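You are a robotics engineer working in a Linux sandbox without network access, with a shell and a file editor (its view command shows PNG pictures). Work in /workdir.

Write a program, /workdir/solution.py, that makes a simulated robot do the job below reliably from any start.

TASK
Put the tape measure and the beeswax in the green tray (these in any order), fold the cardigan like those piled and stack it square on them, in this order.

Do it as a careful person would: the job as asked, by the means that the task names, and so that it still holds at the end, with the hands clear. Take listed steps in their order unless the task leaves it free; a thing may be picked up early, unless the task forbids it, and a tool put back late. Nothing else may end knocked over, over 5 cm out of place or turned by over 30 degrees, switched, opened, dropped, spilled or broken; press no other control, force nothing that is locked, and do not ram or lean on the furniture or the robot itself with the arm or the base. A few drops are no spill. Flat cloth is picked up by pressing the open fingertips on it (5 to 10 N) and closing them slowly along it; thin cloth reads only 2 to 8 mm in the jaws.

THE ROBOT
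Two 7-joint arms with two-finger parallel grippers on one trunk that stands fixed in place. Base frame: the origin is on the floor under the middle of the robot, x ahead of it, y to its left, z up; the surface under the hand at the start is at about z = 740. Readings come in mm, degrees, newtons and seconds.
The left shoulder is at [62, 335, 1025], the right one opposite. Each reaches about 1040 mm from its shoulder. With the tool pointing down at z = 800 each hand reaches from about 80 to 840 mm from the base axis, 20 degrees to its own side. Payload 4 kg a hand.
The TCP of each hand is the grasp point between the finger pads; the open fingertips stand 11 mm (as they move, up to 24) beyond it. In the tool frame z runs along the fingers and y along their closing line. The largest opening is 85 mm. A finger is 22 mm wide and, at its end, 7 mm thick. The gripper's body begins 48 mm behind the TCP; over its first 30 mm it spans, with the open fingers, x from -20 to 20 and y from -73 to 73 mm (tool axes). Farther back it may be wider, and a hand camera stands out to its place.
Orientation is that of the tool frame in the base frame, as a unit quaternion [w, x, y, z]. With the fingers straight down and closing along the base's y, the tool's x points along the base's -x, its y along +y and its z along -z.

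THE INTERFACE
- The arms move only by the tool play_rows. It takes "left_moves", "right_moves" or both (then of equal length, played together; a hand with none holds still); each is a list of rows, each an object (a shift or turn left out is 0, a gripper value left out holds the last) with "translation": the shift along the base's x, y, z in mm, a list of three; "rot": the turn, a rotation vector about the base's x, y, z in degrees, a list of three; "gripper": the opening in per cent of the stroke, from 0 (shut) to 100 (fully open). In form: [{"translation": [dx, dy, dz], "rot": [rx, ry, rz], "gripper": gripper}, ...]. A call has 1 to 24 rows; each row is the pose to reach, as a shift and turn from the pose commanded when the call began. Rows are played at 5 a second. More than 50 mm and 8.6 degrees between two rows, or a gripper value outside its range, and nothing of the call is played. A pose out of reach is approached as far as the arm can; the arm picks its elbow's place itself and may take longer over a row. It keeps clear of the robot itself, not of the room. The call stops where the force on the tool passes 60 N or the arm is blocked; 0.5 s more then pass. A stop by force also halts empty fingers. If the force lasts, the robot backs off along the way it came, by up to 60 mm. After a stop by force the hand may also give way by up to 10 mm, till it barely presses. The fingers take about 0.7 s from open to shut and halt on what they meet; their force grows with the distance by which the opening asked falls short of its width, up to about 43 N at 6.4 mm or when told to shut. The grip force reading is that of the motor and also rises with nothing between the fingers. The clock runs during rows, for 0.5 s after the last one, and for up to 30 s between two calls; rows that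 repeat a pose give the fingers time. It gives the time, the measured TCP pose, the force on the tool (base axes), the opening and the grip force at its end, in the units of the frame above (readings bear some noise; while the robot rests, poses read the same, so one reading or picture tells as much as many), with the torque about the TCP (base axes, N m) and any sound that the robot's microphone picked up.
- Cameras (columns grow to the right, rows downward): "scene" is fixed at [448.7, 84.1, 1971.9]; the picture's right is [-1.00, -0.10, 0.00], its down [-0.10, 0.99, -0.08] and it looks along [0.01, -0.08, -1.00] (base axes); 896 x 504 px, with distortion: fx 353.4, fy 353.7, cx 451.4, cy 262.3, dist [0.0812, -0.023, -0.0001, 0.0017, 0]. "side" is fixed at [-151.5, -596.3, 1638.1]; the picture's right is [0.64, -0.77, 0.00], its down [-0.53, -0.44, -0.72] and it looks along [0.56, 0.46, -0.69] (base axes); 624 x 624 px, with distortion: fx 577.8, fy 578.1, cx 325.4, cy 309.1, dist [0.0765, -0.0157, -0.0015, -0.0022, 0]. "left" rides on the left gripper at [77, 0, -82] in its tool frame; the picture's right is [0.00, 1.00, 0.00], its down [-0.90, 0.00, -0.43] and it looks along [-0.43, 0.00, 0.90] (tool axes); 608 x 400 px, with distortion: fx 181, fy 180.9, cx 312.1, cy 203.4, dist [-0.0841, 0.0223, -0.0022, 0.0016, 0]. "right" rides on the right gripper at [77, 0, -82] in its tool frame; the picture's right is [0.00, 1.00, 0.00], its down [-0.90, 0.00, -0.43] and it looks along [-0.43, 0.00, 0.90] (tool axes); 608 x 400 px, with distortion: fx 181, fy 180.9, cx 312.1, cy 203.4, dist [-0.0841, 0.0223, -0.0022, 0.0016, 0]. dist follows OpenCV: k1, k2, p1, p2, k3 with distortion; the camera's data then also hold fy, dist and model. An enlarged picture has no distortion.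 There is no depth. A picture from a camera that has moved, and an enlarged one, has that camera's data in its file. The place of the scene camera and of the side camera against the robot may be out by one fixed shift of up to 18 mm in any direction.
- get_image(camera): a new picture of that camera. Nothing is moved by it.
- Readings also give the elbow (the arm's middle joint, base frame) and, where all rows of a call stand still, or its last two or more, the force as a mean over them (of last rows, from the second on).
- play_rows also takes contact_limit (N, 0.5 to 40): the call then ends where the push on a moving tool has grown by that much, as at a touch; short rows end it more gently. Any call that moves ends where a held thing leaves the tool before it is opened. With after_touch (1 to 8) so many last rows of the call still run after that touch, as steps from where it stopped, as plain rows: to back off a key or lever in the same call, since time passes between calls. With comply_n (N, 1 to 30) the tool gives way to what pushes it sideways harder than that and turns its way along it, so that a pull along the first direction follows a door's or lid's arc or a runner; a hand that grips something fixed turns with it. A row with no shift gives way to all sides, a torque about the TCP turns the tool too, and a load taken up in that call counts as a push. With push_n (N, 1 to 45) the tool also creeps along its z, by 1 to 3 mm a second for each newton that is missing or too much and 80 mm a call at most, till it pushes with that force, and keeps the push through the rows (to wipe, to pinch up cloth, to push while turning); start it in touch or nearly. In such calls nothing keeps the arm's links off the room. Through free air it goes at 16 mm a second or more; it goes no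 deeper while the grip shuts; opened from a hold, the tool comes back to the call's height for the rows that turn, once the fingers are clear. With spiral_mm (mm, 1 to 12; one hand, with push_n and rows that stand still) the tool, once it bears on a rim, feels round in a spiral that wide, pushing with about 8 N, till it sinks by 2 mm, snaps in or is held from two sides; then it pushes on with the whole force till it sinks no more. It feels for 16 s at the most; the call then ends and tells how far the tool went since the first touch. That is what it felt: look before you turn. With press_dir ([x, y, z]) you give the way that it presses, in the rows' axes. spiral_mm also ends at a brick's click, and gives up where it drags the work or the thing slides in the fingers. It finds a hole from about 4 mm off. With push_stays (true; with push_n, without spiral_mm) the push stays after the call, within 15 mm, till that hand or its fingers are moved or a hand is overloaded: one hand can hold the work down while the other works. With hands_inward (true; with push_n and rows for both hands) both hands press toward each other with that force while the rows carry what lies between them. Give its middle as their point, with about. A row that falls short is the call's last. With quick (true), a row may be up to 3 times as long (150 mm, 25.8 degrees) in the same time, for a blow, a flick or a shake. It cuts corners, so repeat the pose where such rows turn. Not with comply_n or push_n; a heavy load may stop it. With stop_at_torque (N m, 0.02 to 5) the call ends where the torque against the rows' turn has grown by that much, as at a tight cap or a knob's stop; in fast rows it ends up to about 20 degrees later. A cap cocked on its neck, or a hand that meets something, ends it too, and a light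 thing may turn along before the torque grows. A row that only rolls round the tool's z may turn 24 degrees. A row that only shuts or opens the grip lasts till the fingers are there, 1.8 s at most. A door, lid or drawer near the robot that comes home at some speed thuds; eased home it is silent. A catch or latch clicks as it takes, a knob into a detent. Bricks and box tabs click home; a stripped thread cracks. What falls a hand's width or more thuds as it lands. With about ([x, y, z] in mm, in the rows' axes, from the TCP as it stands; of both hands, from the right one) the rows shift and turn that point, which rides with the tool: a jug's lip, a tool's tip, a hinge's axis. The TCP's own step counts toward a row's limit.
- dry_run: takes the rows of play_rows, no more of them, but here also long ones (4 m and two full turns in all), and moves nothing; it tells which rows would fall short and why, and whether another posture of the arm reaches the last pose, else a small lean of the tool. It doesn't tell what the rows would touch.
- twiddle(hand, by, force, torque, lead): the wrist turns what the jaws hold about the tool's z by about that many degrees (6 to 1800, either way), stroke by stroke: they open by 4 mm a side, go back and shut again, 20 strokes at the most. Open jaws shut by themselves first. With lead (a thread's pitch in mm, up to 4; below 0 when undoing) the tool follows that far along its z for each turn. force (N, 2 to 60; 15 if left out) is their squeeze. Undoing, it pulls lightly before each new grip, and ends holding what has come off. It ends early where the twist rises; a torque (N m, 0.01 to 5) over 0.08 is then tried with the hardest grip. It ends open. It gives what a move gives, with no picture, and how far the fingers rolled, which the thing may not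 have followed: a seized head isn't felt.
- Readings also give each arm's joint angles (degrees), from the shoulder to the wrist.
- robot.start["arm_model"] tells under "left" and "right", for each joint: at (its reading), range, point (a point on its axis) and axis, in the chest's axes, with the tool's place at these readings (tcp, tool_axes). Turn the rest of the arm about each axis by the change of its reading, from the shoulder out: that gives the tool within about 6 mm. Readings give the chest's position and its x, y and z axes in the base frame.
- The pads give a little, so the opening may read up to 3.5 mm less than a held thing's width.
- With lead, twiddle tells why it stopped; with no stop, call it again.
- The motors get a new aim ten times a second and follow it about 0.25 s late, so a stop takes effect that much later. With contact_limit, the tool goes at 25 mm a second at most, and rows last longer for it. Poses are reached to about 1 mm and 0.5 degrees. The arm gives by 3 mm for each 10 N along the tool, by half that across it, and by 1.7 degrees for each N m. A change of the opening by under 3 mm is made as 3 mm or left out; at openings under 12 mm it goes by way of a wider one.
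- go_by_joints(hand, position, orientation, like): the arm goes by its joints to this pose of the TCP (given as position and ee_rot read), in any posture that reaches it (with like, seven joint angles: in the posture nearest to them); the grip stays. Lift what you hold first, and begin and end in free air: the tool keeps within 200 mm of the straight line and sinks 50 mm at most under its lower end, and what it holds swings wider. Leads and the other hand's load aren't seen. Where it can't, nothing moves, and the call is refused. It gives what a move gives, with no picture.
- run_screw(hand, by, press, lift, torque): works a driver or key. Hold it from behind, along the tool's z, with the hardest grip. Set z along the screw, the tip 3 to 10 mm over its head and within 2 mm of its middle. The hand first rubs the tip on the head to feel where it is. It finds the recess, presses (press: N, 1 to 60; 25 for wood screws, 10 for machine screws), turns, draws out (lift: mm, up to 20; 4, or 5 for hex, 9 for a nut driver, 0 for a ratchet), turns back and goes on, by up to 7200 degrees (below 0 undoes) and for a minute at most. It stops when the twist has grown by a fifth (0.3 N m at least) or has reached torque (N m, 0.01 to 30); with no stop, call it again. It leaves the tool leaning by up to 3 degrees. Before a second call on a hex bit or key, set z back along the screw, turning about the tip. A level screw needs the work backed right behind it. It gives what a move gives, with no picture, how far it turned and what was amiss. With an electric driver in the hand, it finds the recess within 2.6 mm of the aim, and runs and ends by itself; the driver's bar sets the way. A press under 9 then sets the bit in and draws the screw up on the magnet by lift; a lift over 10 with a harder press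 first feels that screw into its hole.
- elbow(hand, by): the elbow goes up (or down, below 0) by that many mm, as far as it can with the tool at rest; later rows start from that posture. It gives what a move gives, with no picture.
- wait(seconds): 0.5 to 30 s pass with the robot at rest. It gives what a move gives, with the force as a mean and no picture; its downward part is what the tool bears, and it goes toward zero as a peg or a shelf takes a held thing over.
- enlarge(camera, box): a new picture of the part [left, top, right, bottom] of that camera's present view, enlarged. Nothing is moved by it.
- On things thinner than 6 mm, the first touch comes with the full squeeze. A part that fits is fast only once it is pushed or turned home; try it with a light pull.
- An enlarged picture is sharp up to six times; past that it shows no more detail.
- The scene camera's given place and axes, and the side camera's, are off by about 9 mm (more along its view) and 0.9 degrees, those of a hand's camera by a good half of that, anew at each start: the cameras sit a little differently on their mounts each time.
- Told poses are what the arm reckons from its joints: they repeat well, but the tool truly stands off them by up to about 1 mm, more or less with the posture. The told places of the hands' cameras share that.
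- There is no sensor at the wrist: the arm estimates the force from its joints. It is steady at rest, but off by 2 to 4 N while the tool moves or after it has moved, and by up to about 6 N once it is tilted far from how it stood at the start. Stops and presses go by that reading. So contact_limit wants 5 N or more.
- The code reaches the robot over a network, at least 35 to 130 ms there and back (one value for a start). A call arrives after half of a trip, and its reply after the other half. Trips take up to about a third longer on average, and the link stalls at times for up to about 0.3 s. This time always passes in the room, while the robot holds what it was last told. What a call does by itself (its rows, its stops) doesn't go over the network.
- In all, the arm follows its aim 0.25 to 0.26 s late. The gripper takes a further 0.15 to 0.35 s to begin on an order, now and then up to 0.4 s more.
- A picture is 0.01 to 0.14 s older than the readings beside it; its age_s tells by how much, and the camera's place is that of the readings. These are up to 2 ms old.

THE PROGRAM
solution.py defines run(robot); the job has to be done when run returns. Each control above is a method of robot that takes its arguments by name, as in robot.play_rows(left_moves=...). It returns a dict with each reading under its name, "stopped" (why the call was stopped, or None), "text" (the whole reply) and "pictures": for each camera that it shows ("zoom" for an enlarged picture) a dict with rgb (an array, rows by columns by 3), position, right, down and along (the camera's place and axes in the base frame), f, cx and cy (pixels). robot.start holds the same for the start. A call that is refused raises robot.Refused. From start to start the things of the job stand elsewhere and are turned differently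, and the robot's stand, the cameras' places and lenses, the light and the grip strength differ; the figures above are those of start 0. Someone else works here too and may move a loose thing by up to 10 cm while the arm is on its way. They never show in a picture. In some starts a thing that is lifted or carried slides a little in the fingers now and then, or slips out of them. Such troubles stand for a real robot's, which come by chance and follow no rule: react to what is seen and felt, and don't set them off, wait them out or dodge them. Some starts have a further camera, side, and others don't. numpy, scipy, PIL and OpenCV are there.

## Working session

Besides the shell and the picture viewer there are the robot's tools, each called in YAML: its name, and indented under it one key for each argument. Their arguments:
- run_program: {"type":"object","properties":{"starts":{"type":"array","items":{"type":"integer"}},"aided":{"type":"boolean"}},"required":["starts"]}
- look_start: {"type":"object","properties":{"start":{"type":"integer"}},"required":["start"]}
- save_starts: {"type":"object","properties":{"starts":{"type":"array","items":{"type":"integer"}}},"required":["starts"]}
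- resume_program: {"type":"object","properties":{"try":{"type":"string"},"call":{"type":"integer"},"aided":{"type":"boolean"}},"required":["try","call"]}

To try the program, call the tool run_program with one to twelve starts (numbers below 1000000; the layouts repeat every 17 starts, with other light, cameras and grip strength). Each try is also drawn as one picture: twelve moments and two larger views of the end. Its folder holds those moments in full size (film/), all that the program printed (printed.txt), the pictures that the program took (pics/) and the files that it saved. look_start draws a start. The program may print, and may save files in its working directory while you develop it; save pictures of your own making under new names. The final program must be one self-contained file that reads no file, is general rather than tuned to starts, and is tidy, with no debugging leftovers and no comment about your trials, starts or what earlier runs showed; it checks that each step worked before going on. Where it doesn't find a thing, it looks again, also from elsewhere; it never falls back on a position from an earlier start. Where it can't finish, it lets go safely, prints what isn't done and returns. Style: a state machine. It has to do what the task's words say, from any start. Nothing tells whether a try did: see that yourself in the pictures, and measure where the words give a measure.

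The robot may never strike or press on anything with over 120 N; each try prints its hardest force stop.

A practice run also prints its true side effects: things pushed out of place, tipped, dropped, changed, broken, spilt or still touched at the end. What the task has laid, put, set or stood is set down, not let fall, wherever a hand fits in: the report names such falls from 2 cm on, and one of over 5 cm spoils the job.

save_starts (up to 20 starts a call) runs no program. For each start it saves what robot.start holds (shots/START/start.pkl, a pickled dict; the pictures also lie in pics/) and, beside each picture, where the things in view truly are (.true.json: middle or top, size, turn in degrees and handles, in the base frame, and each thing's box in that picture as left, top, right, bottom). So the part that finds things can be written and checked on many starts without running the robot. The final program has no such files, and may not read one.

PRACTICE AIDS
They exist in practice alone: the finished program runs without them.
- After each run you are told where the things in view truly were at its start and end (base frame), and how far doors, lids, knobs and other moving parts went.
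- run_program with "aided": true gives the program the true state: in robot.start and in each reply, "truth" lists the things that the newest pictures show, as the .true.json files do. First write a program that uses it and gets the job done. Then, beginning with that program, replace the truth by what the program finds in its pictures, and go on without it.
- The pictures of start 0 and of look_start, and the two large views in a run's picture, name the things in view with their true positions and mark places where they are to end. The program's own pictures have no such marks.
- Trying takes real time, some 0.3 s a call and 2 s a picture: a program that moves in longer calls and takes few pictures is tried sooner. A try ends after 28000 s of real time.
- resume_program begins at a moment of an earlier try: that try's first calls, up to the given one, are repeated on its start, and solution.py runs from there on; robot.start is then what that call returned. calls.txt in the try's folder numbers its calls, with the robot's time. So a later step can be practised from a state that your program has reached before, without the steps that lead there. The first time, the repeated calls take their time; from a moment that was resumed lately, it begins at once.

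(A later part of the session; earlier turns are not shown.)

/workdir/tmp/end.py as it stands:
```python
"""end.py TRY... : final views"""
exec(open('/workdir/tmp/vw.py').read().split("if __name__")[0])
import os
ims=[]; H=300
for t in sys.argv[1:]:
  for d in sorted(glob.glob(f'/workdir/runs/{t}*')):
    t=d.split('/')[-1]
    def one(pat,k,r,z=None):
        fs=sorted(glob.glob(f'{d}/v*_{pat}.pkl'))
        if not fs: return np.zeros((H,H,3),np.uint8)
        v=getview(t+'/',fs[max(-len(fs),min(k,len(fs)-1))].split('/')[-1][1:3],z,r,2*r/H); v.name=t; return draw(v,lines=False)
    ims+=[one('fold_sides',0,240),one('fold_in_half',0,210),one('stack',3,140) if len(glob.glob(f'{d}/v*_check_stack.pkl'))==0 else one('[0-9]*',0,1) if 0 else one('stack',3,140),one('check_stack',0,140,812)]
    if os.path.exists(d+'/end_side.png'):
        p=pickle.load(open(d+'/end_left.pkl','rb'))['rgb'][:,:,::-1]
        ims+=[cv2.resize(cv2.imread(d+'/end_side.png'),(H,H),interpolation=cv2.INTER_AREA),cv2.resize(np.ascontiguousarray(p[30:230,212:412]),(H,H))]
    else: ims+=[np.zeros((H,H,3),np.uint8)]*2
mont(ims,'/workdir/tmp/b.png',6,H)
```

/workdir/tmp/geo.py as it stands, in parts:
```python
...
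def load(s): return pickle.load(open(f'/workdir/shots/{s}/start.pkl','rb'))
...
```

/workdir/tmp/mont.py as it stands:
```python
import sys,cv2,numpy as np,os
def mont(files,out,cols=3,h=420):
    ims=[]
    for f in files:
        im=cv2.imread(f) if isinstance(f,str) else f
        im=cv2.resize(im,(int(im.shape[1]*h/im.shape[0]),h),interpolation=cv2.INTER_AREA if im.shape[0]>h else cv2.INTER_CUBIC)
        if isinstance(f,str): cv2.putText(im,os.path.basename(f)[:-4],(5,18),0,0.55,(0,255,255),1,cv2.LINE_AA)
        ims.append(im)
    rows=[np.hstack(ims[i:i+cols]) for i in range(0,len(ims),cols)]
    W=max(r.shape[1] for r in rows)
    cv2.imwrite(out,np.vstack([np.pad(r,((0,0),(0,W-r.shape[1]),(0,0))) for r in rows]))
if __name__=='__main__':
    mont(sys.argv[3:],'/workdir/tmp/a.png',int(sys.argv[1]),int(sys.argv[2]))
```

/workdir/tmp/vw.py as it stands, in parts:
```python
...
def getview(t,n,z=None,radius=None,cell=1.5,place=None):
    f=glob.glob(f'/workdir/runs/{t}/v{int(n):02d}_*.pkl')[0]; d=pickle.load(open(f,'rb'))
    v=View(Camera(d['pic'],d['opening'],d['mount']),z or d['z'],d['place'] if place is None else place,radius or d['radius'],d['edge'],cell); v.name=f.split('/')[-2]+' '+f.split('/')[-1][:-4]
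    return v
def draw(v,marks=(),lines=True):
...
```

run_program:
  starts: [16,2,5,0,7,12,1,3]
  aided: true

```text
start 16: the program ran to its end; ended at 386 s after 223 calls; force stops 0; side effects: none; picture: runs/023_start16/film.png
truly, at the start (base frame, mm): tape measure middle [406.0, -394.0, 751.0], turned -60.0 degrees; green tray top [738.0, -408.0, 745.0], turned -1.0 degrees; beeswax middle [444.0, -271.0, 750.0], turned 108.0 degrees; grey cardigan middle [588.0, -39.0, 743.0], its own corners (two of the hem, then the upper outer ends) [[711.0, -375.0, 750.0], [653.0, 320.0, 745.0], [431.0, 110.0, 741.0], [464.0, -217.0, 741.0]], the middle of its top edge [406.0, -58.0, 742.0], 100% lying open; folded cardigan middle [740.0, 283.0, 778.0], turned -89.0 degrees; folded cardigan middle [746.0, 291.0, 753.0], turned -91.0 degrees
truly, at the end (base frame, mm): tape measure middle [739.0, -373.0, 756.0], turned -61.0 degrees; green tray top [738.0, -408.0, 745.0], turned -1.0 degrees; beeswax middle [737.0, -445.0, 755.0], turned 108.0 degrees; grey cardigan middle [725.0, 282.0, 805.0], its own corners (two of the hem, then the upper outer ends) [[687.0, 261.0, 820.0], [801.0, 247.0, 808.0], [768.0, 245.0, 810.0], [794.0, 345.0, 805.0]], the middle of its top edge [800.0, 245.0, 817.0], 23% lying open; folded cardigan middle [740.0, 283.0, 778.0], turned -89.0 degrees; folded cardigan middle [746.0, 291.0, 753.0], turned -91.0 degrees; small neck band middle [900.0, 247.0, 742.0], its own corners [[865.0, 168.0, 741.0], [931.0, 167.0, 741.0], [934.0, 168.0, 742.0], [868.0, 168.0, 743.0]], 56% lying open
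fold_sides: the left hand fell short of [510. -56. 756.]
fold_sides: the pinch caught no cloth

start 2: the program ran to its end; ended at 267 s after 173 calls; force stops 0; side effects: none; picture: runs/023_start2/film.png
truly, at the start (base frame, mm): tape measure middle [485.0, -254.0, 751.0], turned -30.0 degrees; green tray top [758.0, -299.0, 745.0], turned 3.0 degrees; beeswax middle [473.0, -162.0, 750.0], turned 96.0 degrees; grey cardigan middle [624.0, 60.0, 742.0], its own corners (two of the hem, then the upper outer ends) [[499.0, 405.0, 746.0], [547.0, -299.0, 746.0], [776.0, -95.0, 741.0], [754.0, 233.0, 741.0]], the middle of its top edge [807.0, 72.0, 742.0], 100% lying open
truly, at the end (base frame, mm): tape measure middle [755.0, -262.0, 756.0], turned -27.0 degrees; green tray top [758.0, -299.0, 745.0], turned 3.0 degrees; beeswax middle [760.0, -335.0, 755.0], turned 98.0 degrees; grey cardigan middle [771.0, 397.0, 806.0], its own corners (two of the hem, then the upper outer ends) [[792.0, 416.0, 811.0], [799.0, 401.0, 811.0], [829.0, 386.0, 796.0], [801.0, 440.0, 803.0]], the middle of its top edge [853.0, 403.0, 797.0], 23% lying open; folded cardigan middle [790.0, 384.0, 778.0], turned -89.0 degrees; folded cardigan middle [796.0, 392.0, 753.0], turned -91.0 degrees; small neck band middle [950.0, 348.0, 742.0], its own corners [[915.0, 268.0, 741.0], [981.0, 268.0, 741.0], [984.0, 269.0, 742.0], [918.0, 268.0, 743.0]], 56% lying open

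start 5: the program ran to its end; ended at 276 s after 176 calls; force stops 0; side effects: none; picture: runs/023_start5/film.png
truly, at the start (base frame, mm): tape measure middle [419.0, -336.0, 751.0], turned 21.0 degrees; green tray top [728.0, -329.0, 745.0], turned 1.0 degrees; beeswax middle [409.0, -220.0, 750.0], turned 109.0 degrees; grey cardigan middle [574.0, 9.0, 742.0], its own corners (two of the hem, then the upper outer ends) [[439.0, 351.0, 746.0], [507.0, -352.0, 746.0], [731.0, -141.0, 741.0], [699.0, 186.0, 741.0]], the middle of its top edge [756.0, 27.0, 742.0], 100% lying open; folded cardigan middle [740.0, 328.0, 778.0], turned -86.0 degrees; folded cardigan middle [743.0, 338.0, 753.0], turned -88.0 degrees
truly, at the end (base frame, mm): tape measure middle [726.0, -290.0, 756.0], turned 22.0 degrees; green tray top [728.0, -329.0, 745.0], turned 1.0 degrees; beeswax middle [728.0, -365.0, 755.0], turned 109.0 degrees; grey cardigan middle [736.0, 334.0, 805.0], its own corners (two of the hem, then the upper outer ends) [[728.0, 347.0, 803.0], [795.0, 339.0, 798.0], [792.0, 295.0, 796.0], [780.0, 345.0, 805.0]], the middle of its top edge [815.0, 345.0, 800.0], 23% lying open; folded cardigan middle [740.0, 328.0, 778.0], turned -86.0 degrees; folded cardigan middle [743.0, 338.0, 753.0], turned -88.0 degrees; small neck band middle [900.0, 297.0, 742.0], its own corners [[865.0, 218.0, 741.0], [931.0, 217.0, 741.0], [934.0, 218.0, 742.0], [868.0, 218.0, 743.0]], 56% lying open; green tray middle [728.0, -329.0, 752.0], turned 1.0 degrees

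start 0: the program ran to its end; ended at 312 s after 196 calls; force stops 0; side effects: none; picture: runs/023_start0/film.png
truly, at the start (base frame, mm): tape measure middle [284.0, -422.0, 751.0], turned 179.0 degrees; green tray top [611.0, -452.0, 745.0], turned 8.0 degrees; beeswax middle [345.0, -347.0, 750.0], turned 96.0 degrees; grey cardigan middle [474.0, -90.0, 742.0], its own corners (two of the hem, then the upper outer ends) [[357.0, 258.0, 746.0], [389.0, -447.0, 746.0], [623.0, -248.0, 741.0], [608.0, 80.0, 741.0]], the middle of its top edge [657.0, -82.0, 742.0], 100% lying open; folded cardigan middle [640.0, 234.0, 778.0], turned -89.0 degrees; folded cardigan middle [646.0, 242.0, 753.0], turned -91.0 degrees; green tray middle [611.0, -452.0, 752.0], turned 8.0 degrees
truly, at the end (base frame, mm): tape measure middle [604.0, -416.0, 756.0], turned -173.0 degrees; green tray top [611.0, -452.0, 745.0], turned 8.0 degrees; beeswax middle [617.0, -488.0, 755.0], turned 107.0 degrees; grey cardigan middle [620.0, 222.0, 786.0], its own corners (two of the hem, then the upper outer ends) [[692.0, 341.0, 768.0], [495.0, 169.0, 769.0], [487.0, 99.0, 759.0], [626.0, 278.0, 823.0]], the middle of its top edge [500.0, 206.0, 753.0], 34% lying open; folded cardigan middle [649.0, 235.0, 778.0], turned -88.0 degrees; folded cardigan middle [646.0, 242.0, 753.0], turned -91.0 degrees; green tray middle [611.0, -452.0, 752.0], turned 8.0 degrees; orange shorts middle [576.0, -646.0, 781.0], its own corners (two of the hem, then the upper outer ends) [[527.0, -617.0, 741.0], [562.0, -701.0, 741.0], [613.0, -669.0, 744.0], [612.0, -619.0, 741.0]], the middle of its top edge [649.0, -625.0, 742.0], 19% lying open
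check_stack: the cardigan does not lie neatly on the pile
check_stack: the cardigan does not lie neatly on the pile
check_stack: the cardigan does not lie neatly on the pile
check_stack: the cardigan does not lie neatly on the pile
Not done: the cardigan is not stacked square on the pile.

start 7: the program ran to its end; ended at 268 s after 176 calls; force stops 0; side effects: none; picture: runs/023_start7/film.png
truly, at the start (base frame, mm): tape measure middle [331.0, -291.0, 751.0], turned -13.0 degrees; green tray top [672.0, -317.0, 745.0], turned -4.0 degrees; beeswax middle [395.0, -208.0, 750.0], turned 93.0 degrees; grey cardigan middle [524.0, 11.0, 742.0], its own corners (two of the hem, then the upper outer ends) [[451.0, 371.0, 746.0], [395.0, -333.0, 746.0], [652.0, -164.0, 741.0], [678.0, 163.0, 741.0]], the middle of its top edge [707.0, -4.0, 742.0], 100% lying open; green tray middle [672.0, -317.0, 752.0], turned -4.0 degrees; folded cardigan middle [690.0, 334.0, 779.0], turned -89.0 degrees; orange shorts middle [625.0, -544.0, 782.0], its own corners (two of the hem, then the upper outer ends) [[577.0, -517.0, 741.0], [612.0, -601.0, 741.0], [663.0, -569.0, 744.0], [662.0, -519.0, 741.0]], the middle of its top edge [699.0, -525.0, 742.0], 19% lying open
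truly, at the end (base frame, mm): tape measure middle [670.0, -279.0, 756.0], turned -17.0 degrees; green tray top [672.0, -317.0, 745.0], turned -4.0 degrees; beeswax middle [670.0, -352.0, 755.0], turned 89.0 degrees; grey cardigan middle [669.0, 336.0, 807.0], its own corners (two of the hem, then the upper outer ends) [[634.0, 348.0, 819.0], [691.0, 326.0, 810.0], [719.0, 315.0, 801.0], [715.0, 389.0, 811.0]], the middle of its top edge [724.0, 335.0, 799.0], 22% lying open; folded cardigan middle [690.0, 333.0, 778.0], turned -88.0 degrees; folded cardigan middle [695.0, 341.0, 753.0], turned -91.0 degrees; small neck band middle [850.0, 298.0, 742.0], its own corners [[815.0, 218.0, 741.0], [881.0, 218.0, 741.0], [884.0, 219.0, 742.0], [818.0, 218.0, 743.0]], 56% lying open

start 12: the program ran to its end; ended at 290 s after 187 calls; force stops 0; side effects: none; picture: runs/023_start12/film.png
truly, at the start (base frame, mm): tape measure middle [386.0, -411.0, 751.0], turned 7.0 degrees; green tray top [725.0, -448.0, 745.0], turned 2.0 degrees; beeswax middle [432.0, -306.0, 750.0], turned 85.0 degrees; grey cardigan middle [574.0, -90.0, 742.0], its own corners (two of the hem, then the upper outer ends) [[458.0, 258.0, 746.0], [489.0, -447.0, 746.0], [723.0, -248.0, 741.0], [708.0, 80.0, 741.0]], the middle of its top edge [757.0, -82.0, 742.0], 100% lying open; folded cardigan middle [743.0, 240.0, 778.0], turned -87.0 degrees; green tray middle [725.0, -448.0, 752.0], turned 2.0 degrees
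truly, at the end (base frame, mm): tape measure middle [721.0, -412.0, 756.0], turned 9.0 degrees; green tray top [725.0, -448.0, 745.0], turned 2.0 degrees; beeswax middle [727.0, -484.0, 755.0], turned 87.0 degrees; grey cardigan middle [726.0, 242.0, 807.0], its own corners (two of the hem, then the upper outer ends) [[755.0, 270.0, 804.0], [727.0, 239.0, 811.0], [791.0, 221.0, 798.0], [775.0, 287.0, 815.0]], the middle of its top edge [792.0, 238.0, 796.0], 22% lying open; folded cardigan middle [743.0, 240.0, 778.0], turned -87.0 degrees; folded cardigan middle [747.0, 248.0, 753.0], turned -90.0 degrees; small neck band middle [900.0, 198.0, 742.0], its own corners [[865.0, 118.0, 741.0], [931.0, 118.0, 741.0], [934.0, 119.0, 742.0], [868.0, 118.0, 743.0]], 56% lying open

start 1: the program ran to its end; ended at 267 s after 168 calls; force stops 0; side effects: none; picture: runs/023_start1/film.png
truly, at the start (base frame, mm): tape measure middle [382.0, -326.0, 751.0], turned 42.0 degrees; green tray top [655.0, -370.0, 745.0], turned 2.0 degrees; beeswax middle [390.0, -212.0, 750.0], turned 82.0 degrees; grey cardigan middle [524.0, 10.0, 742.0], its own corners (two of the hem, then the upper outer ends) [[392.0, 352.0, 746.0], [455.0, -351.0, 746.0], [680.0, -141.0, 741.0], [650.0, 186.0, 741.0]], the middle of its top edge [706.0, 26.0, 742.0], 100% lying open; folded cardigan middle [690.0, 334.0, 778.0], turned -89.0 degrees; folded cardigan middle [696.0, 342.0, 753.0], turned -91.0 degrees; green tray middle [655.0, -370.0, 752.0], turned 2.0 degrees
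truly, at the end (base frame, mm): tape measure middle [653.0, -334.0, 756.0], turned 44.0 degrees; green tray top [655.0, -370.0, 745.0], turned 2.0 degrees; beeswax middle [657.0, -406.0, 755.0], turned 83.0 degrees; grey cardigan middle [674.0, 342.0, 806.0], its own corners (two of the hem, then the upper outer ends) [[677.0, 369.0, 812.0], [692.0, 304.0, 806.0], [730.0, 308.0, 806.0], [728.0, 375.0, 805.0]], the middle of its top edge [745.0, 332.0, 805.0], 21% lying open; folded cardigan middle [690.0, 334.0, 778.0], turned -89.0 degrees; folded cardigan middle [696.0, 342.0, 753.0], turned -91.0 degrees; small neck band middle [850.0, 298.0, 742.0], its own corners [[815.0, 218.0, 741.0], [881.0, 218.0, 741.0], [884.0, 219.0, 742.0], [818.0, 218.0, 743.0]], 56% lying open

start 3: the program ran to its end; ended at 329 s after 203 calls; force stops 0; side effects: none; picture: runs/023_start3/film.png
truly, at the start (base frame, mm): tape measure middle [438.0, -428.0, 751.0], turned -63.0 degrees; green tray top [734.0, -451.0, 745.0], turned -16.0 degrees; beeswax middle [446.0, -312.0, 750.0], turned 94.0 degrees; grey cardigan middle [574.0, -90.0, 742.0], its own corners (two of the hem, then the upper outer ends) [[463.0, 260.0, 746.0], [483.0, -446.0, 746.0], [720.0, -250.0, 741.0], [711.0, 78.0, 741.0]], the middle of its top edge [757.0, -85.0, 742.0], 100% lying open; green tray middle [734.0, -451.0, 752.0], turned -16.0 degrees
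truly, at the end (base frame, mm): tape measure middle [742.0, -416.0, 756.0], turned -109.0 degrees; green tray top [734.0, -451.0, 745.0], turned -16.0 degrees; beeswax middle [725.0, -486.0, 755.0], turned 78.0 degrees; grey cardigan middle [706.0, 223.0, 805.0], its own corners (two of the hem, then the upper outer ends) [[666.0, 264.0, 807.0], [670.0, 199.0, 819.0], [810.0, 191.0, 797.0], [770.0, 292.0, 794.0]], the middle of its top edge [807.0, 222.0, 793.0], 25% lying open; folded cardigan middle [740.0, 235.0, 778.0], turned -90.0 degrees; folded cardigan middle [746.0, 241.0, 753.0], turned -91.0 degrees; small neck band middle [900.0, 197.0, 742.0], its own corners [[865.0, 118.0, 741.0], [931.0, 117.0, 741.0], [934.0, 118.0, 742.0], [868.0, 118.0, 743.0]], 56% lying open
```

```bash
cd /workdir; python3 tmp/end.py 023; for d in runs/023*; do echo $d; grep -hE "PRINT|TRUTH.*grey|PATTED|Traceback|^END" $d/log.txt | sed "s/'own_c.*//; s/TRUTH.*'corners'://; s/\.0//g"; done
```

```text
runs/023_start0
PRINT check_stack: the cardigan does not lie neatly on the pile
PRINT check_stack: the cardigan does not lie neatly on the pile
PRINT check_stack: the cardigan does not lie neatly on the pile
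PRINT check_stack: the cardigan does not lie neatly on the pile
PRINT Not done: the cardigan is not stacked square on the pile.
 [[492, 202, 783], [483, 99, 750], [745, 143, 785], [743, 358, 742]], 'top_z': 826, 
END call 194 t 312.3 real 1887
runs/023_start1
 [[613, 422, 812], [605, 259, 814], [758, 265, 794], [764, 426, 799]], 'top_z': 832, 
Traceback (most recent call last):
END call 166 t 267.1 real 1705
runs/023_start12
 [[659, 319, 801], [668, 147, 808], [830, 163, 792], [802, 330, 801]], 'top_z': 835, 
PATTED [[657, 319, 798], [665, 148, 803], [830, 164, 792], [800, 331, 801]] 832
END call 184 t 290.3 real 2157
runs/023_start16
PRINT fold_sides: the left hand fell short of [510. -56. 756.]
PRINT fold_sides: the pinch caught no cloth
 [[659, 196, 821], [803, 197, 809], [807, 367, 793], [672, 389, 813]], 'top_z': 838, 
PATTED [[652, 194, 805], [805, 197, 810], [805, 368, 793], [665, 389, 809]] 828
END call 220 t 386.1 real 2323
runs/023_start2
 [[707, 475, 804], [711, 300, 802], [866, 299, 798], [845, 478, 809]], 'top_z': 836, 
Traceback (most recent call last):
END call 171 t 267 real 1816
runs/023_start3
 [[627, 272, 808], [617, 163, 750], [825, 159, 812], [802, 321, 810]], 'top_z': 841, 
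PATTED [[623, 270, 804], [690, 115, 809], [823, 157, 808], [794, 322, 812]] 835
END call 200 t 328.9 real 2347
runs/023_start5
 [[658, 421, 808], [670, 246, 800], [825, 243, 803], [819, 421, 795]], 'top_z': 834, 
PATTED [[655, 421, 804], [668, 247, 795], [824, 244, 801], [817, 422, 795]] 832
END call 173 t 275.3 real 1853
runs/023_start7
 [[608, 244, 805], [764, 231, 804], [763, 422, 798], [614, 425, 809]], 'top_z': 836, 
Traceback (most recent call last):
END call 174 t 268 real 1787
```

View /workdir/tmp/b.png

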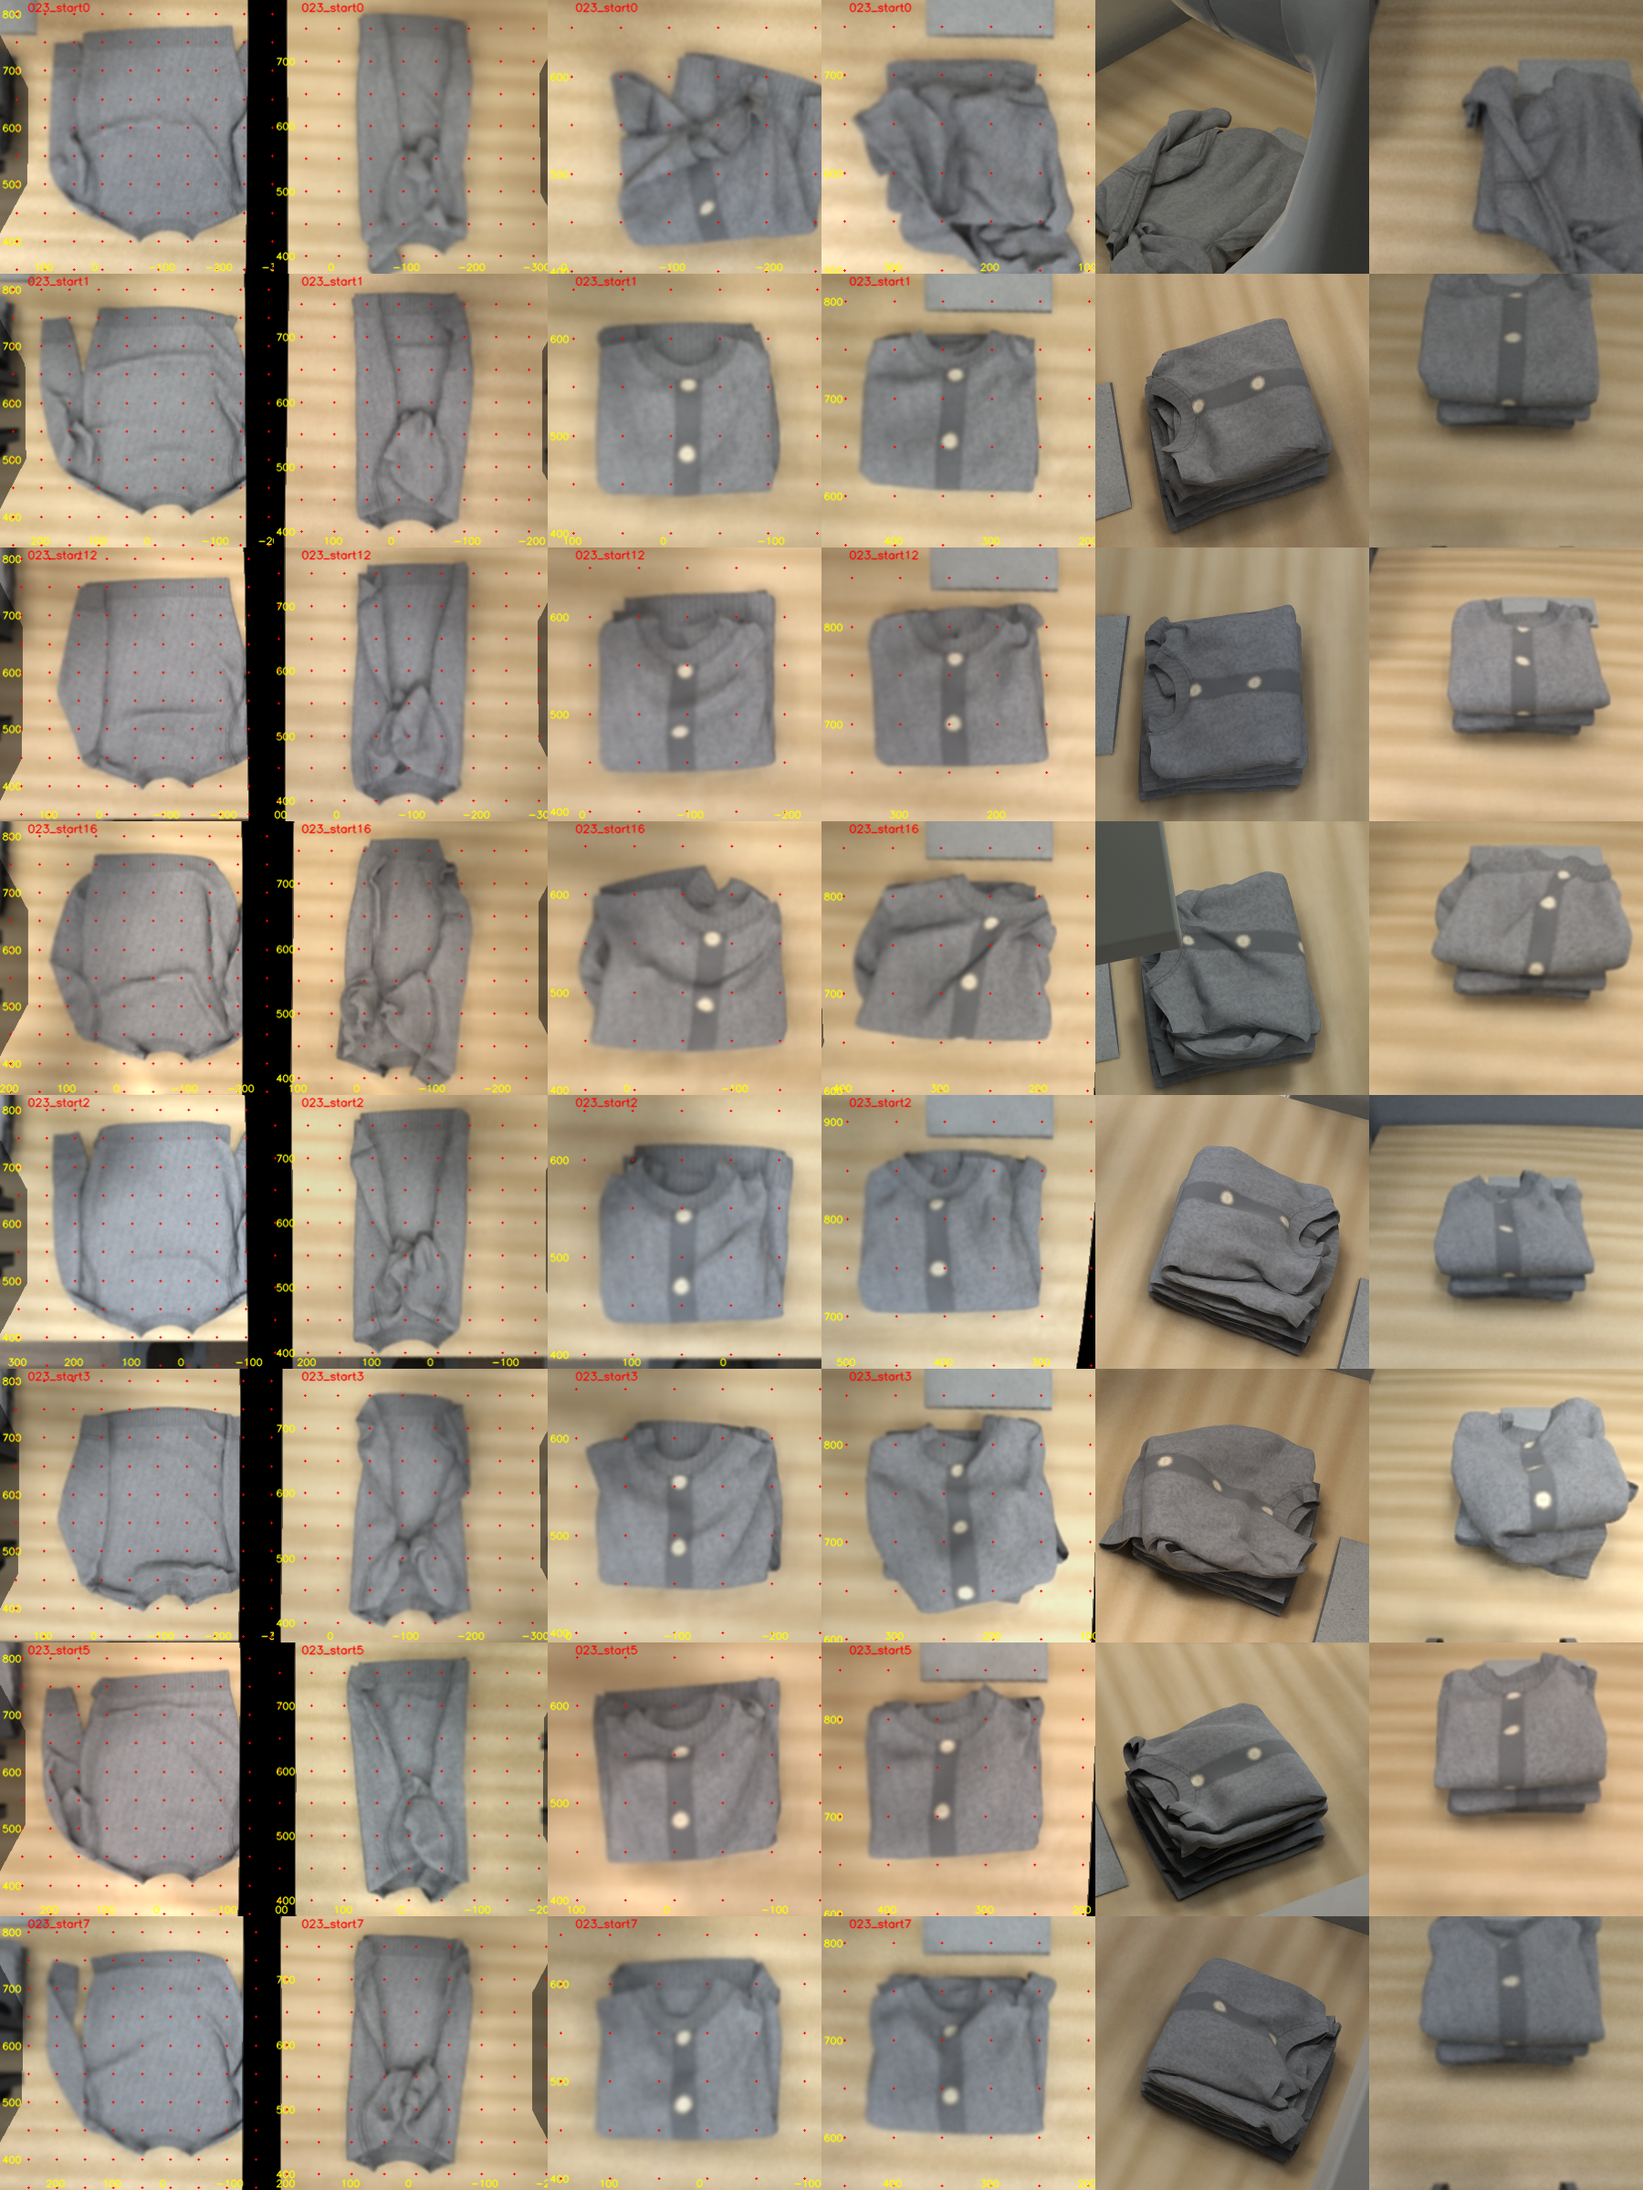

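```bash
cd /workdir; python3 tmp/vw.py 023_start0:check_lay 023_start0:fold_sides 023_start0:fold_in_half r=230 h=300 c=6 lines=0; grep -E "FOLD|EDGES|PRINT|FURTHER" runs/023_start0/log.txt; cp tmp/a.png tmp/c.png; python3 tmp/vw.py 023_start3:check_lay 023_start3:fold_sides 023_start3:fold_in_half 023_start3:stack 023_start3:check_stack r=230 h=300 c=6 lines=0;  grep -E "FOLD|EDGES|PRINT|FURTHER" runs/023_start3/log.txt; sed -n '/STATE stack/,/STATE put_away/p' runs/023_start3/log.txt | grep -v view | cut -c1-170
```

```text
  EDGES L 119 180 203 203 200 198 192 R 110 142 142 142 142 143 143 len -2 374
  FOLD left [334.  170.9] [65. 40.] frame [ 404.5 -110.3    0. ]
  EDGES L 132 177 168 144 150 147 143 R 110 143 143 143 143 144 146 len -46 375
  FOLD left [112. 174.] [104.  -6.] frame [ 404.5 -110.3    0. ]
  FURTHER 26.0
  EDGES L 74 78 80 84 89 92 95 R 112 142 142 142 143 143 144 len -44 375
  FOLD left [315.  97.] [315.  75.] frame [ 404.5 -110.3    0. ]
  EDGES L 74 78 80 83 83 83 81 R 110 142 143 143 145 146 147 len -42 374
  EDGES L 76 79 80 83 83 83 82 R 108 168 177 167 165 174 180 len -42 374
  FOLD right [ 334. -164.] [ 65. -40.] frame [ 404.5 -110.3    0. ]
  EDGES L 77 79 80 83 83 82 82 R 110 168 176 138 140 133 123 len -42 372
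  FOLD right [ 112.  -157.5] [104.  -10.5] frame [ 404.5 -110.3    0. ]
  FURTHER 2.0
  EDGES L 77 79 80 82 83 82 80 R 84 83 76 85 90 96 103 len -42 368
  FOLD right [ 315.  -104.5] [315.  -67.5] frame [ 404.5 -110.3    0. ]
  EDGES L 77 80 80 83 83 82 79 R 84 84 78 87 90 93 84 len -42 369
  EDGES L 75 78 79 82 82 81 78 R 85 85 79 88 91 92 83 len -42 368
PRINT check_stack: the cardigan does not lie neatly on the pile
PRINT check_stack: the cardigan does not lie neatly on the pile
PRINT check_stack: the cardigan does not lie neatly on the pile
PRINT check_stack: the cardigan does not lie neatly on the pile
PRINT Not done: the cardigan is not stacked square on the pile.
  EDGES L 137 162 182 185 171 155 144 R 127 128 128 128 128 129 129 len -4 351
  FOLD left [284.5 156.1] [65. 40.] frame [ 401.5 -111.8    0. ]
  EDGES L 137 161 167 155 153 140 134 R 130 130 130 128 128 128 128 len -4 351
  FOLD left [112. 156.] [104.  12.] frame [ 401.5 -111.8    0. ]
  FURTHER 8.0
  EDGES L 86 84 83 80 86 119 87 R 128 128 128 128 128 128 129 len -4 351
  FOLD left [291.8 125.5] [291.8  46.5] frame [ 401.5 -111.8    0. ]
  EDGES L 87 84 83 81 74 78 77 R 128 130 128 128 128 129 129 len -6 351
  EDGES L 89 86 83 80 73 80 77 R 129 156 174 185 174 160 144 len -4 352
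  FOLD right [ 298.  -155.9] [ 65. -40.] frame [ 401.5 -111.8    0. ]
  EDGES L 88 86 83 80 74 80 77 R 131 155 168 138 135 120 108 len -4 351
  FOLD right [ 112. -150.] [104. -18.] frame [ 401.5 -111.8    0. ]
  FURTHER -7.0
  EDGES L 95 91 88 83 74 80 77 R 90 84 81 76 96 105 94 len -4 352
  FOLD right [ 309.7 -112. ] [309.7 -60. ] frame [ 401.5 -111.8    0. ]
  EDGES L 94 91 88 83 74 80 77 R 90 84 81 76 87 85 78 len -4 352
  EDGES L 93 90 87 82 75 79 75 R 90 84 80 76 88 85 77 len -4 351
STATE stack call 163 t 264.0 real 1890
    play t=266.7 n=8  | l [725. 294. 981.] miss 1 F[ 0. -1.  1.] w20.7 gf0
    play t=268.1 n=3  | l [626. 295. 950.] miss 1 F[ 3.  1. -1.] w20.7 gf0
    play t=269.5 n=3  | l [740. 293. 949.] miss 2 F[ 2.  1. -0.] w20.7 gf0
    play t=272.1 n=9  | l [532. -53. 941.] miss 1 F[ 1.  0. -0.] w20.7 gf0 | r [ 449. -450.  960.] miss 1 F[ 1.  1. -0.] w21.1 gf0
    play t=275.1 n=10  | l [590. -48. 752.] miss 1 F[1. 0. 3.] w57.0 gf0 | r [ 590. -172.  751.] miss 1 F[1. 3. 1.] w56.2 gf0
    play t=278.4 n=10 ('push_n', 10.017713708346255)  | l [571. -56. 753.] miss 5 F[ 4.  0. 10.] w6.7 gf14 | r [ 569. -164.  752.] miss 4 F[ 0.  1. 15.] w8.5 gf19
    play t=280.4 n=7  | l [475. -53. 877.] miss 10 F[ 2.  1. -0.] w5.9 gf12 | r [ 477. -167.  876.] miss 9 F[2. 2. 0.] w6.7 gf15
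    play t=281.9 n=3  | l [480. -53. 961.] miss 1 F[ 1. -1. -1.] w5.9 gf12 | r [ 481. -167.  960.] miss 1 F[ 2.  3. -0.] w6.7 gf15
    play t=285.9 n=13  | l [658. 294. 942.] miss 0 F[ 1. -0.  1.] w5.9 gf12 | r [657. 179. 943.] miss 1 F[1. 1. 0.] w6.7 gf15
    play t=288.8 n=11  | l [783. 294. 803.] miss 4 F[-2. -0.  7.] w6.3 gf13 | r [782. 181. 808.] miss 9 F[-4.  3.  7.] w7.0 gf16
    play t=290.6 n=6  | l [806. 299. 800.] miss 4 F[-1. -1.  1.] w56.2 gf0 | r [806. 175. 807.] miss 1 F[-1.  2.  7.] w57.4 gf2
    play t=292.2 n=3  | l [806. 334. 900.] miss 1 F[ 2. -2.  0.] w55.9 gf0 | r [806. 140. 899.] miss 7 F[0. 3. 2.] w55.9 gf0
STATE check_stack call 180 t 292.2 real 2271
    play t=295.3 n=11  | l [738. 292. 980.] miss 1 F[ 2.  0. -0.] w55.9 gf0 | r [ 450. -150.  960.] miss 0 F[ 0.  2. -1.] w55.9 gf0
STATE put_away call 182 t 295.3 real 2274
```

View /workdir/tmp/c.png

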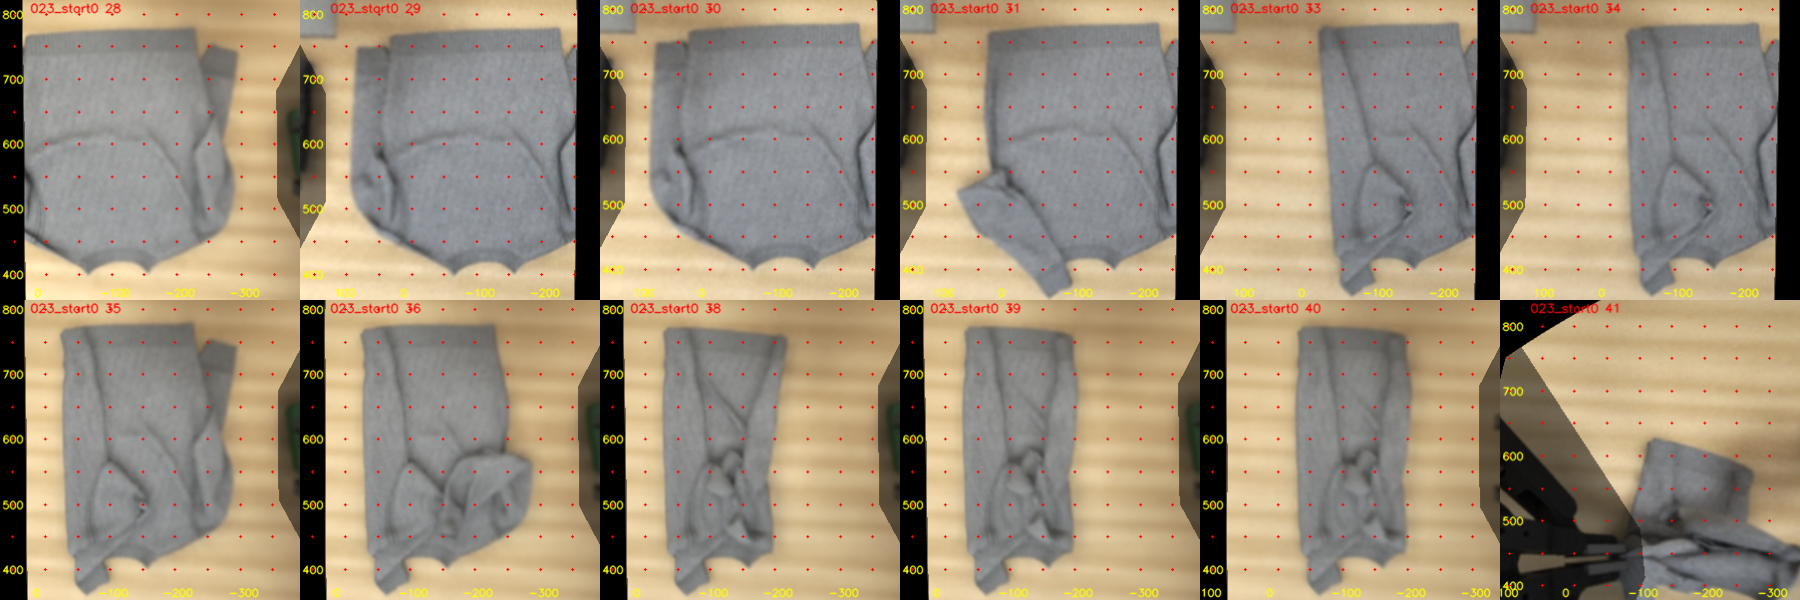

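View /workdir/tmp/a.png

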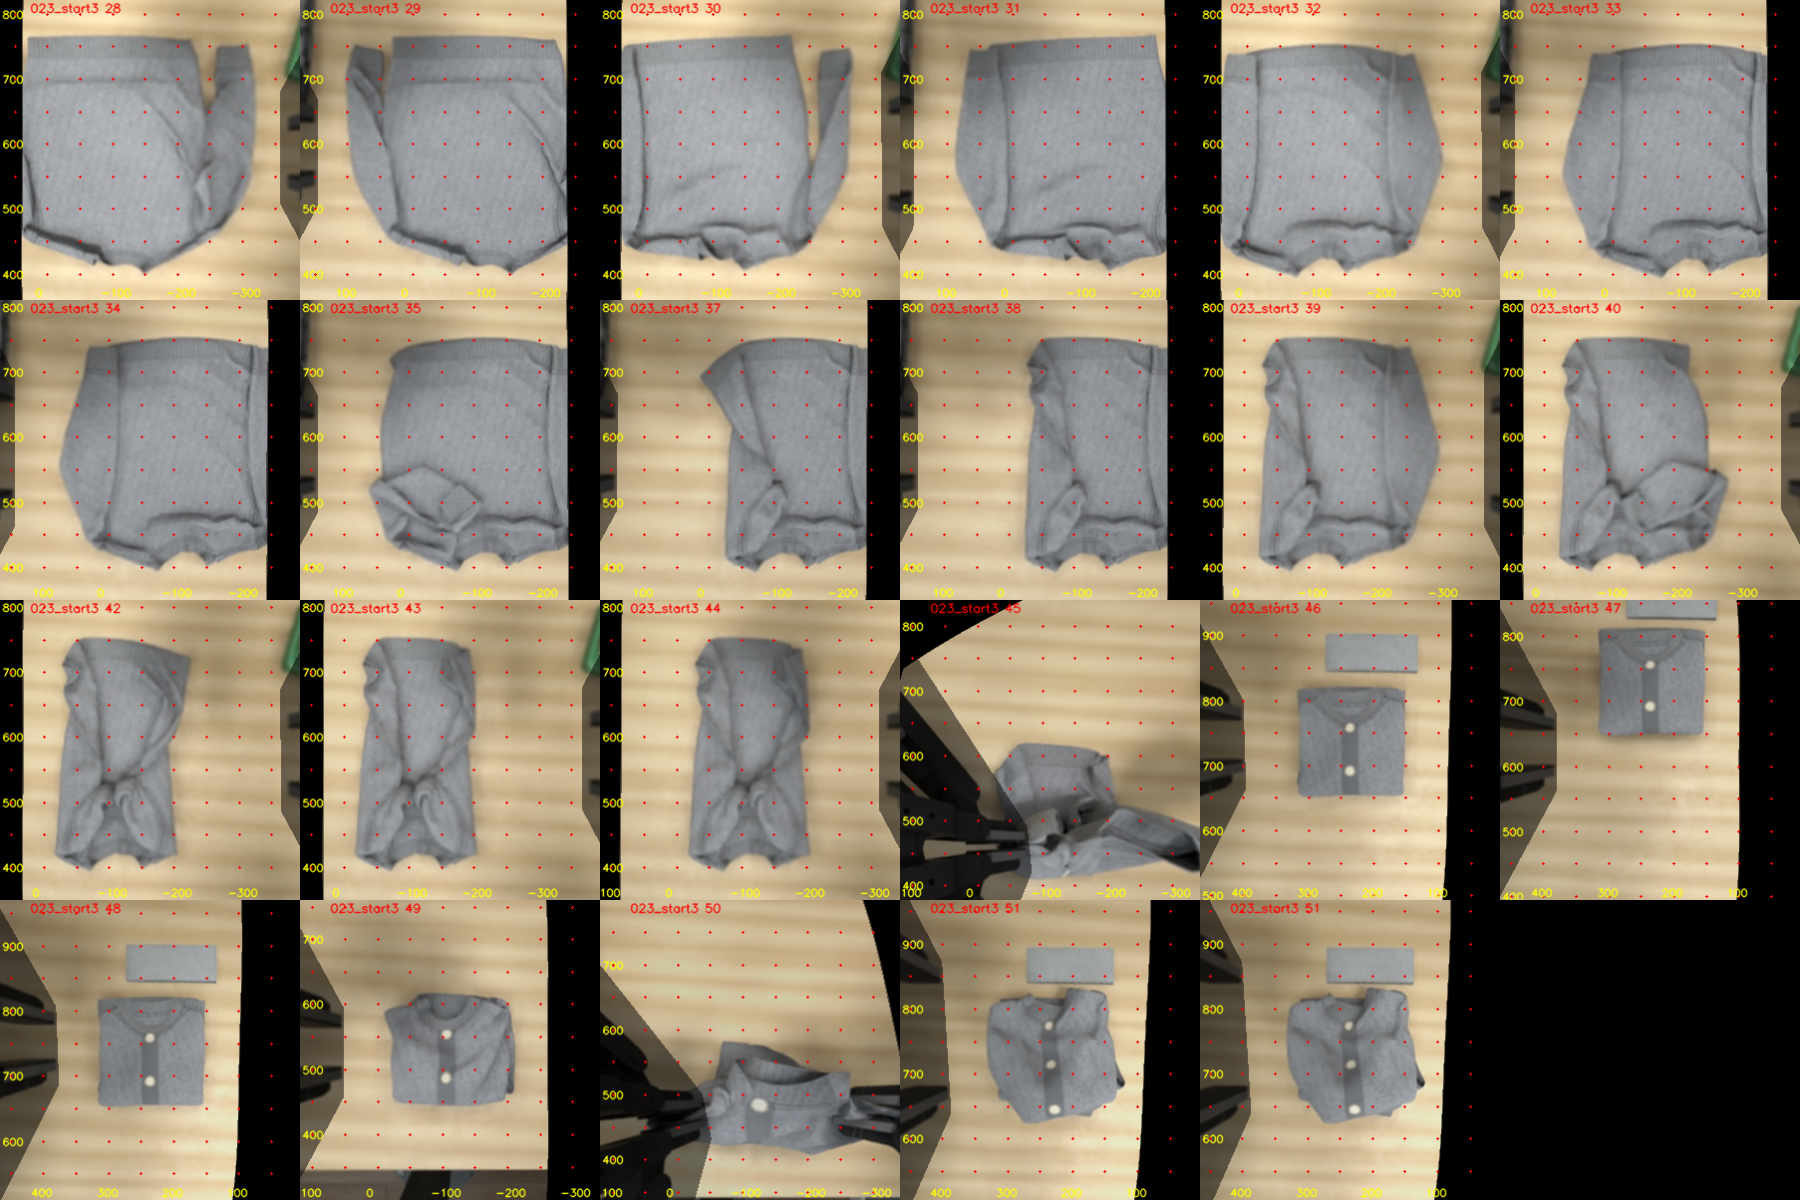

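```bash
cd /workdir; cat > tmp/lay.py <<'E'
"""lay.py RUN [state]: merged two-hand views"""
exec(open('/workdir/tmp/vw.py').read().split("if __name__")[0])
ims=[]; st=sys.argv[2] if len(sys.argv)>2 else 'check_lay'; H=int(sys.argv[3]) if len(sys.argv)>3 else 420
for d in sorted(glob.glob(f'/workdir/runs/{sys.argv[1]}*')):
    t=d.split('/')[-1]; fs=sorted(glob.glob(f'{d}/v*_{st}.pkl'))
    for k in range(0,len(fs)-1,2):
        c=np.mean([pickle.load(open(f,'rb'))['place'] for f in fs[k:k+2]],0)
        a,b=[getview(t+'/',f.split('/')[-1][1:3],None,235,470/H,c) for f in fs[k:k+2]]; a.name=b.name=f'{t} {k//2}'
        A,B=draw(a,lines=False),draw(b,lines=False); A[:,:H//2]=B[:,:H//2]; ims.append(A)
mont(ims,'/workdir/tmp/c.png',1800//H,H)
E
python3 tmp/lay.py 023; python3 tmp/vw.py 023_start16:turn_over 023_start16:fold_sides r=250 h=300 c=6 lines=0;  grep -E "FOLD|EDGES|PRINT|FURTHER" runs/023_start16/log.txt; grep -A7 -m1 "FOLD left" runs/023_start0/log.txt | cut -c1-150
```

```text
  EDGES L 129 168 186 200 191 174 135 R 125 134 134 133 133 123 101 len 0 363
  FOLD left [302.5 158.8] [65. 40.] frame [406. -71.   0.]
  EDGES L 122 161 174 114 111 114 122 R 124 133 131 131 131 123 99 len 0 360
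  FOLD left [112. 153.] [104.  15.] frame [406. -71.   0.]
PRINT fold_sides: the left hand fell short of [510. -56. 756.]
  EDGES L 108 104 98 99 96 92 110 R 125 133 133 133 133 123 99 len 0 358
  FOLD left [315. 112.] [315.  60.] frame [406. -71.   0.]
PRINT fold_sides: the pinch caught no cloth
  EDGES L 108 104 98 99 95 89 108 R 125 134 134 133 134 123 99 len 0 362
  FOLD left [315.  106.5] [315.   49.5] frame [406. -71.   0.]
  EDGES L 108 104 98 98 93 84 77 R 125 134 134 134 136 123 99 len -2 362
  EDGES L 112 106 104 100 95 86 79 R 123 164 180 189 196 199 198 len -2 363
  FOLD right [ 337.  -174.9] [ 65. -40.] frame [406. -71.   0.]
  EDGES L 112 106 103 100 95 85 79 R 123 167 176 126 127 121 100 len -20 363
  FOLD right [ 112. -165.] [104.  -3.] frame [406. -71.   0.]
  FURTHER 35.0
  EDGES L 115 107 107 101 97 86 79 R 69 74 81 87 94 103 96 len -20 363
  FOLD right [ 295.4 -107.5] [295.4 -64.5] frame [406. -71.   0.]
  EDGES L 113 107 107 100 97 86 79 R 68 74 81 88 99 96 78 len -20 363
  FOLD right [ 304.5 -102. ] [304.5 -54. ] frame [406. -71.   0.]
  EDGES L 113 107 107 100 97 86 79 R 68 74 82 88 91 76 58 len -20 363
  EDGES L 112 108 103 100 96 85 78 R 70 75 82 88 94 79 58 len -20 363
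  FOLD left [334.  170.9] [65. 40.] frame [ 404.5 -110.3    0. ]
    play t=118.1 n=8  | l [739.  61. 749.] miss 1 F[-1.  2. -0.] w33.5 gf0
    play t=120.7 n=10 ('push_n', 7.932284470246734)  | l [727.  59. 748.] miss 4 F[2. 2. 7.] w2.8 gf6
    play t=123.8 n=12  | l [467. -71. 749.] miss 7 F[0. 0. 0.] w2.8 gf6
    play t=125.2 n=1  | l [467. -71. 749.] miss 0 F[1. 1. 1.] w24.8 gf0
    play t=126.4 n=3  | l [407. -74. 819.] miss 1 F[ 1.  1. -0.] w24.8 gf0
STATE fold_sides call 89 t 126.4 real 424
    play t=129.4 n=8  | l [ 585.   -4. 1000.] miss 1 F[-2.  1. -0.] w24.8 gf0
```

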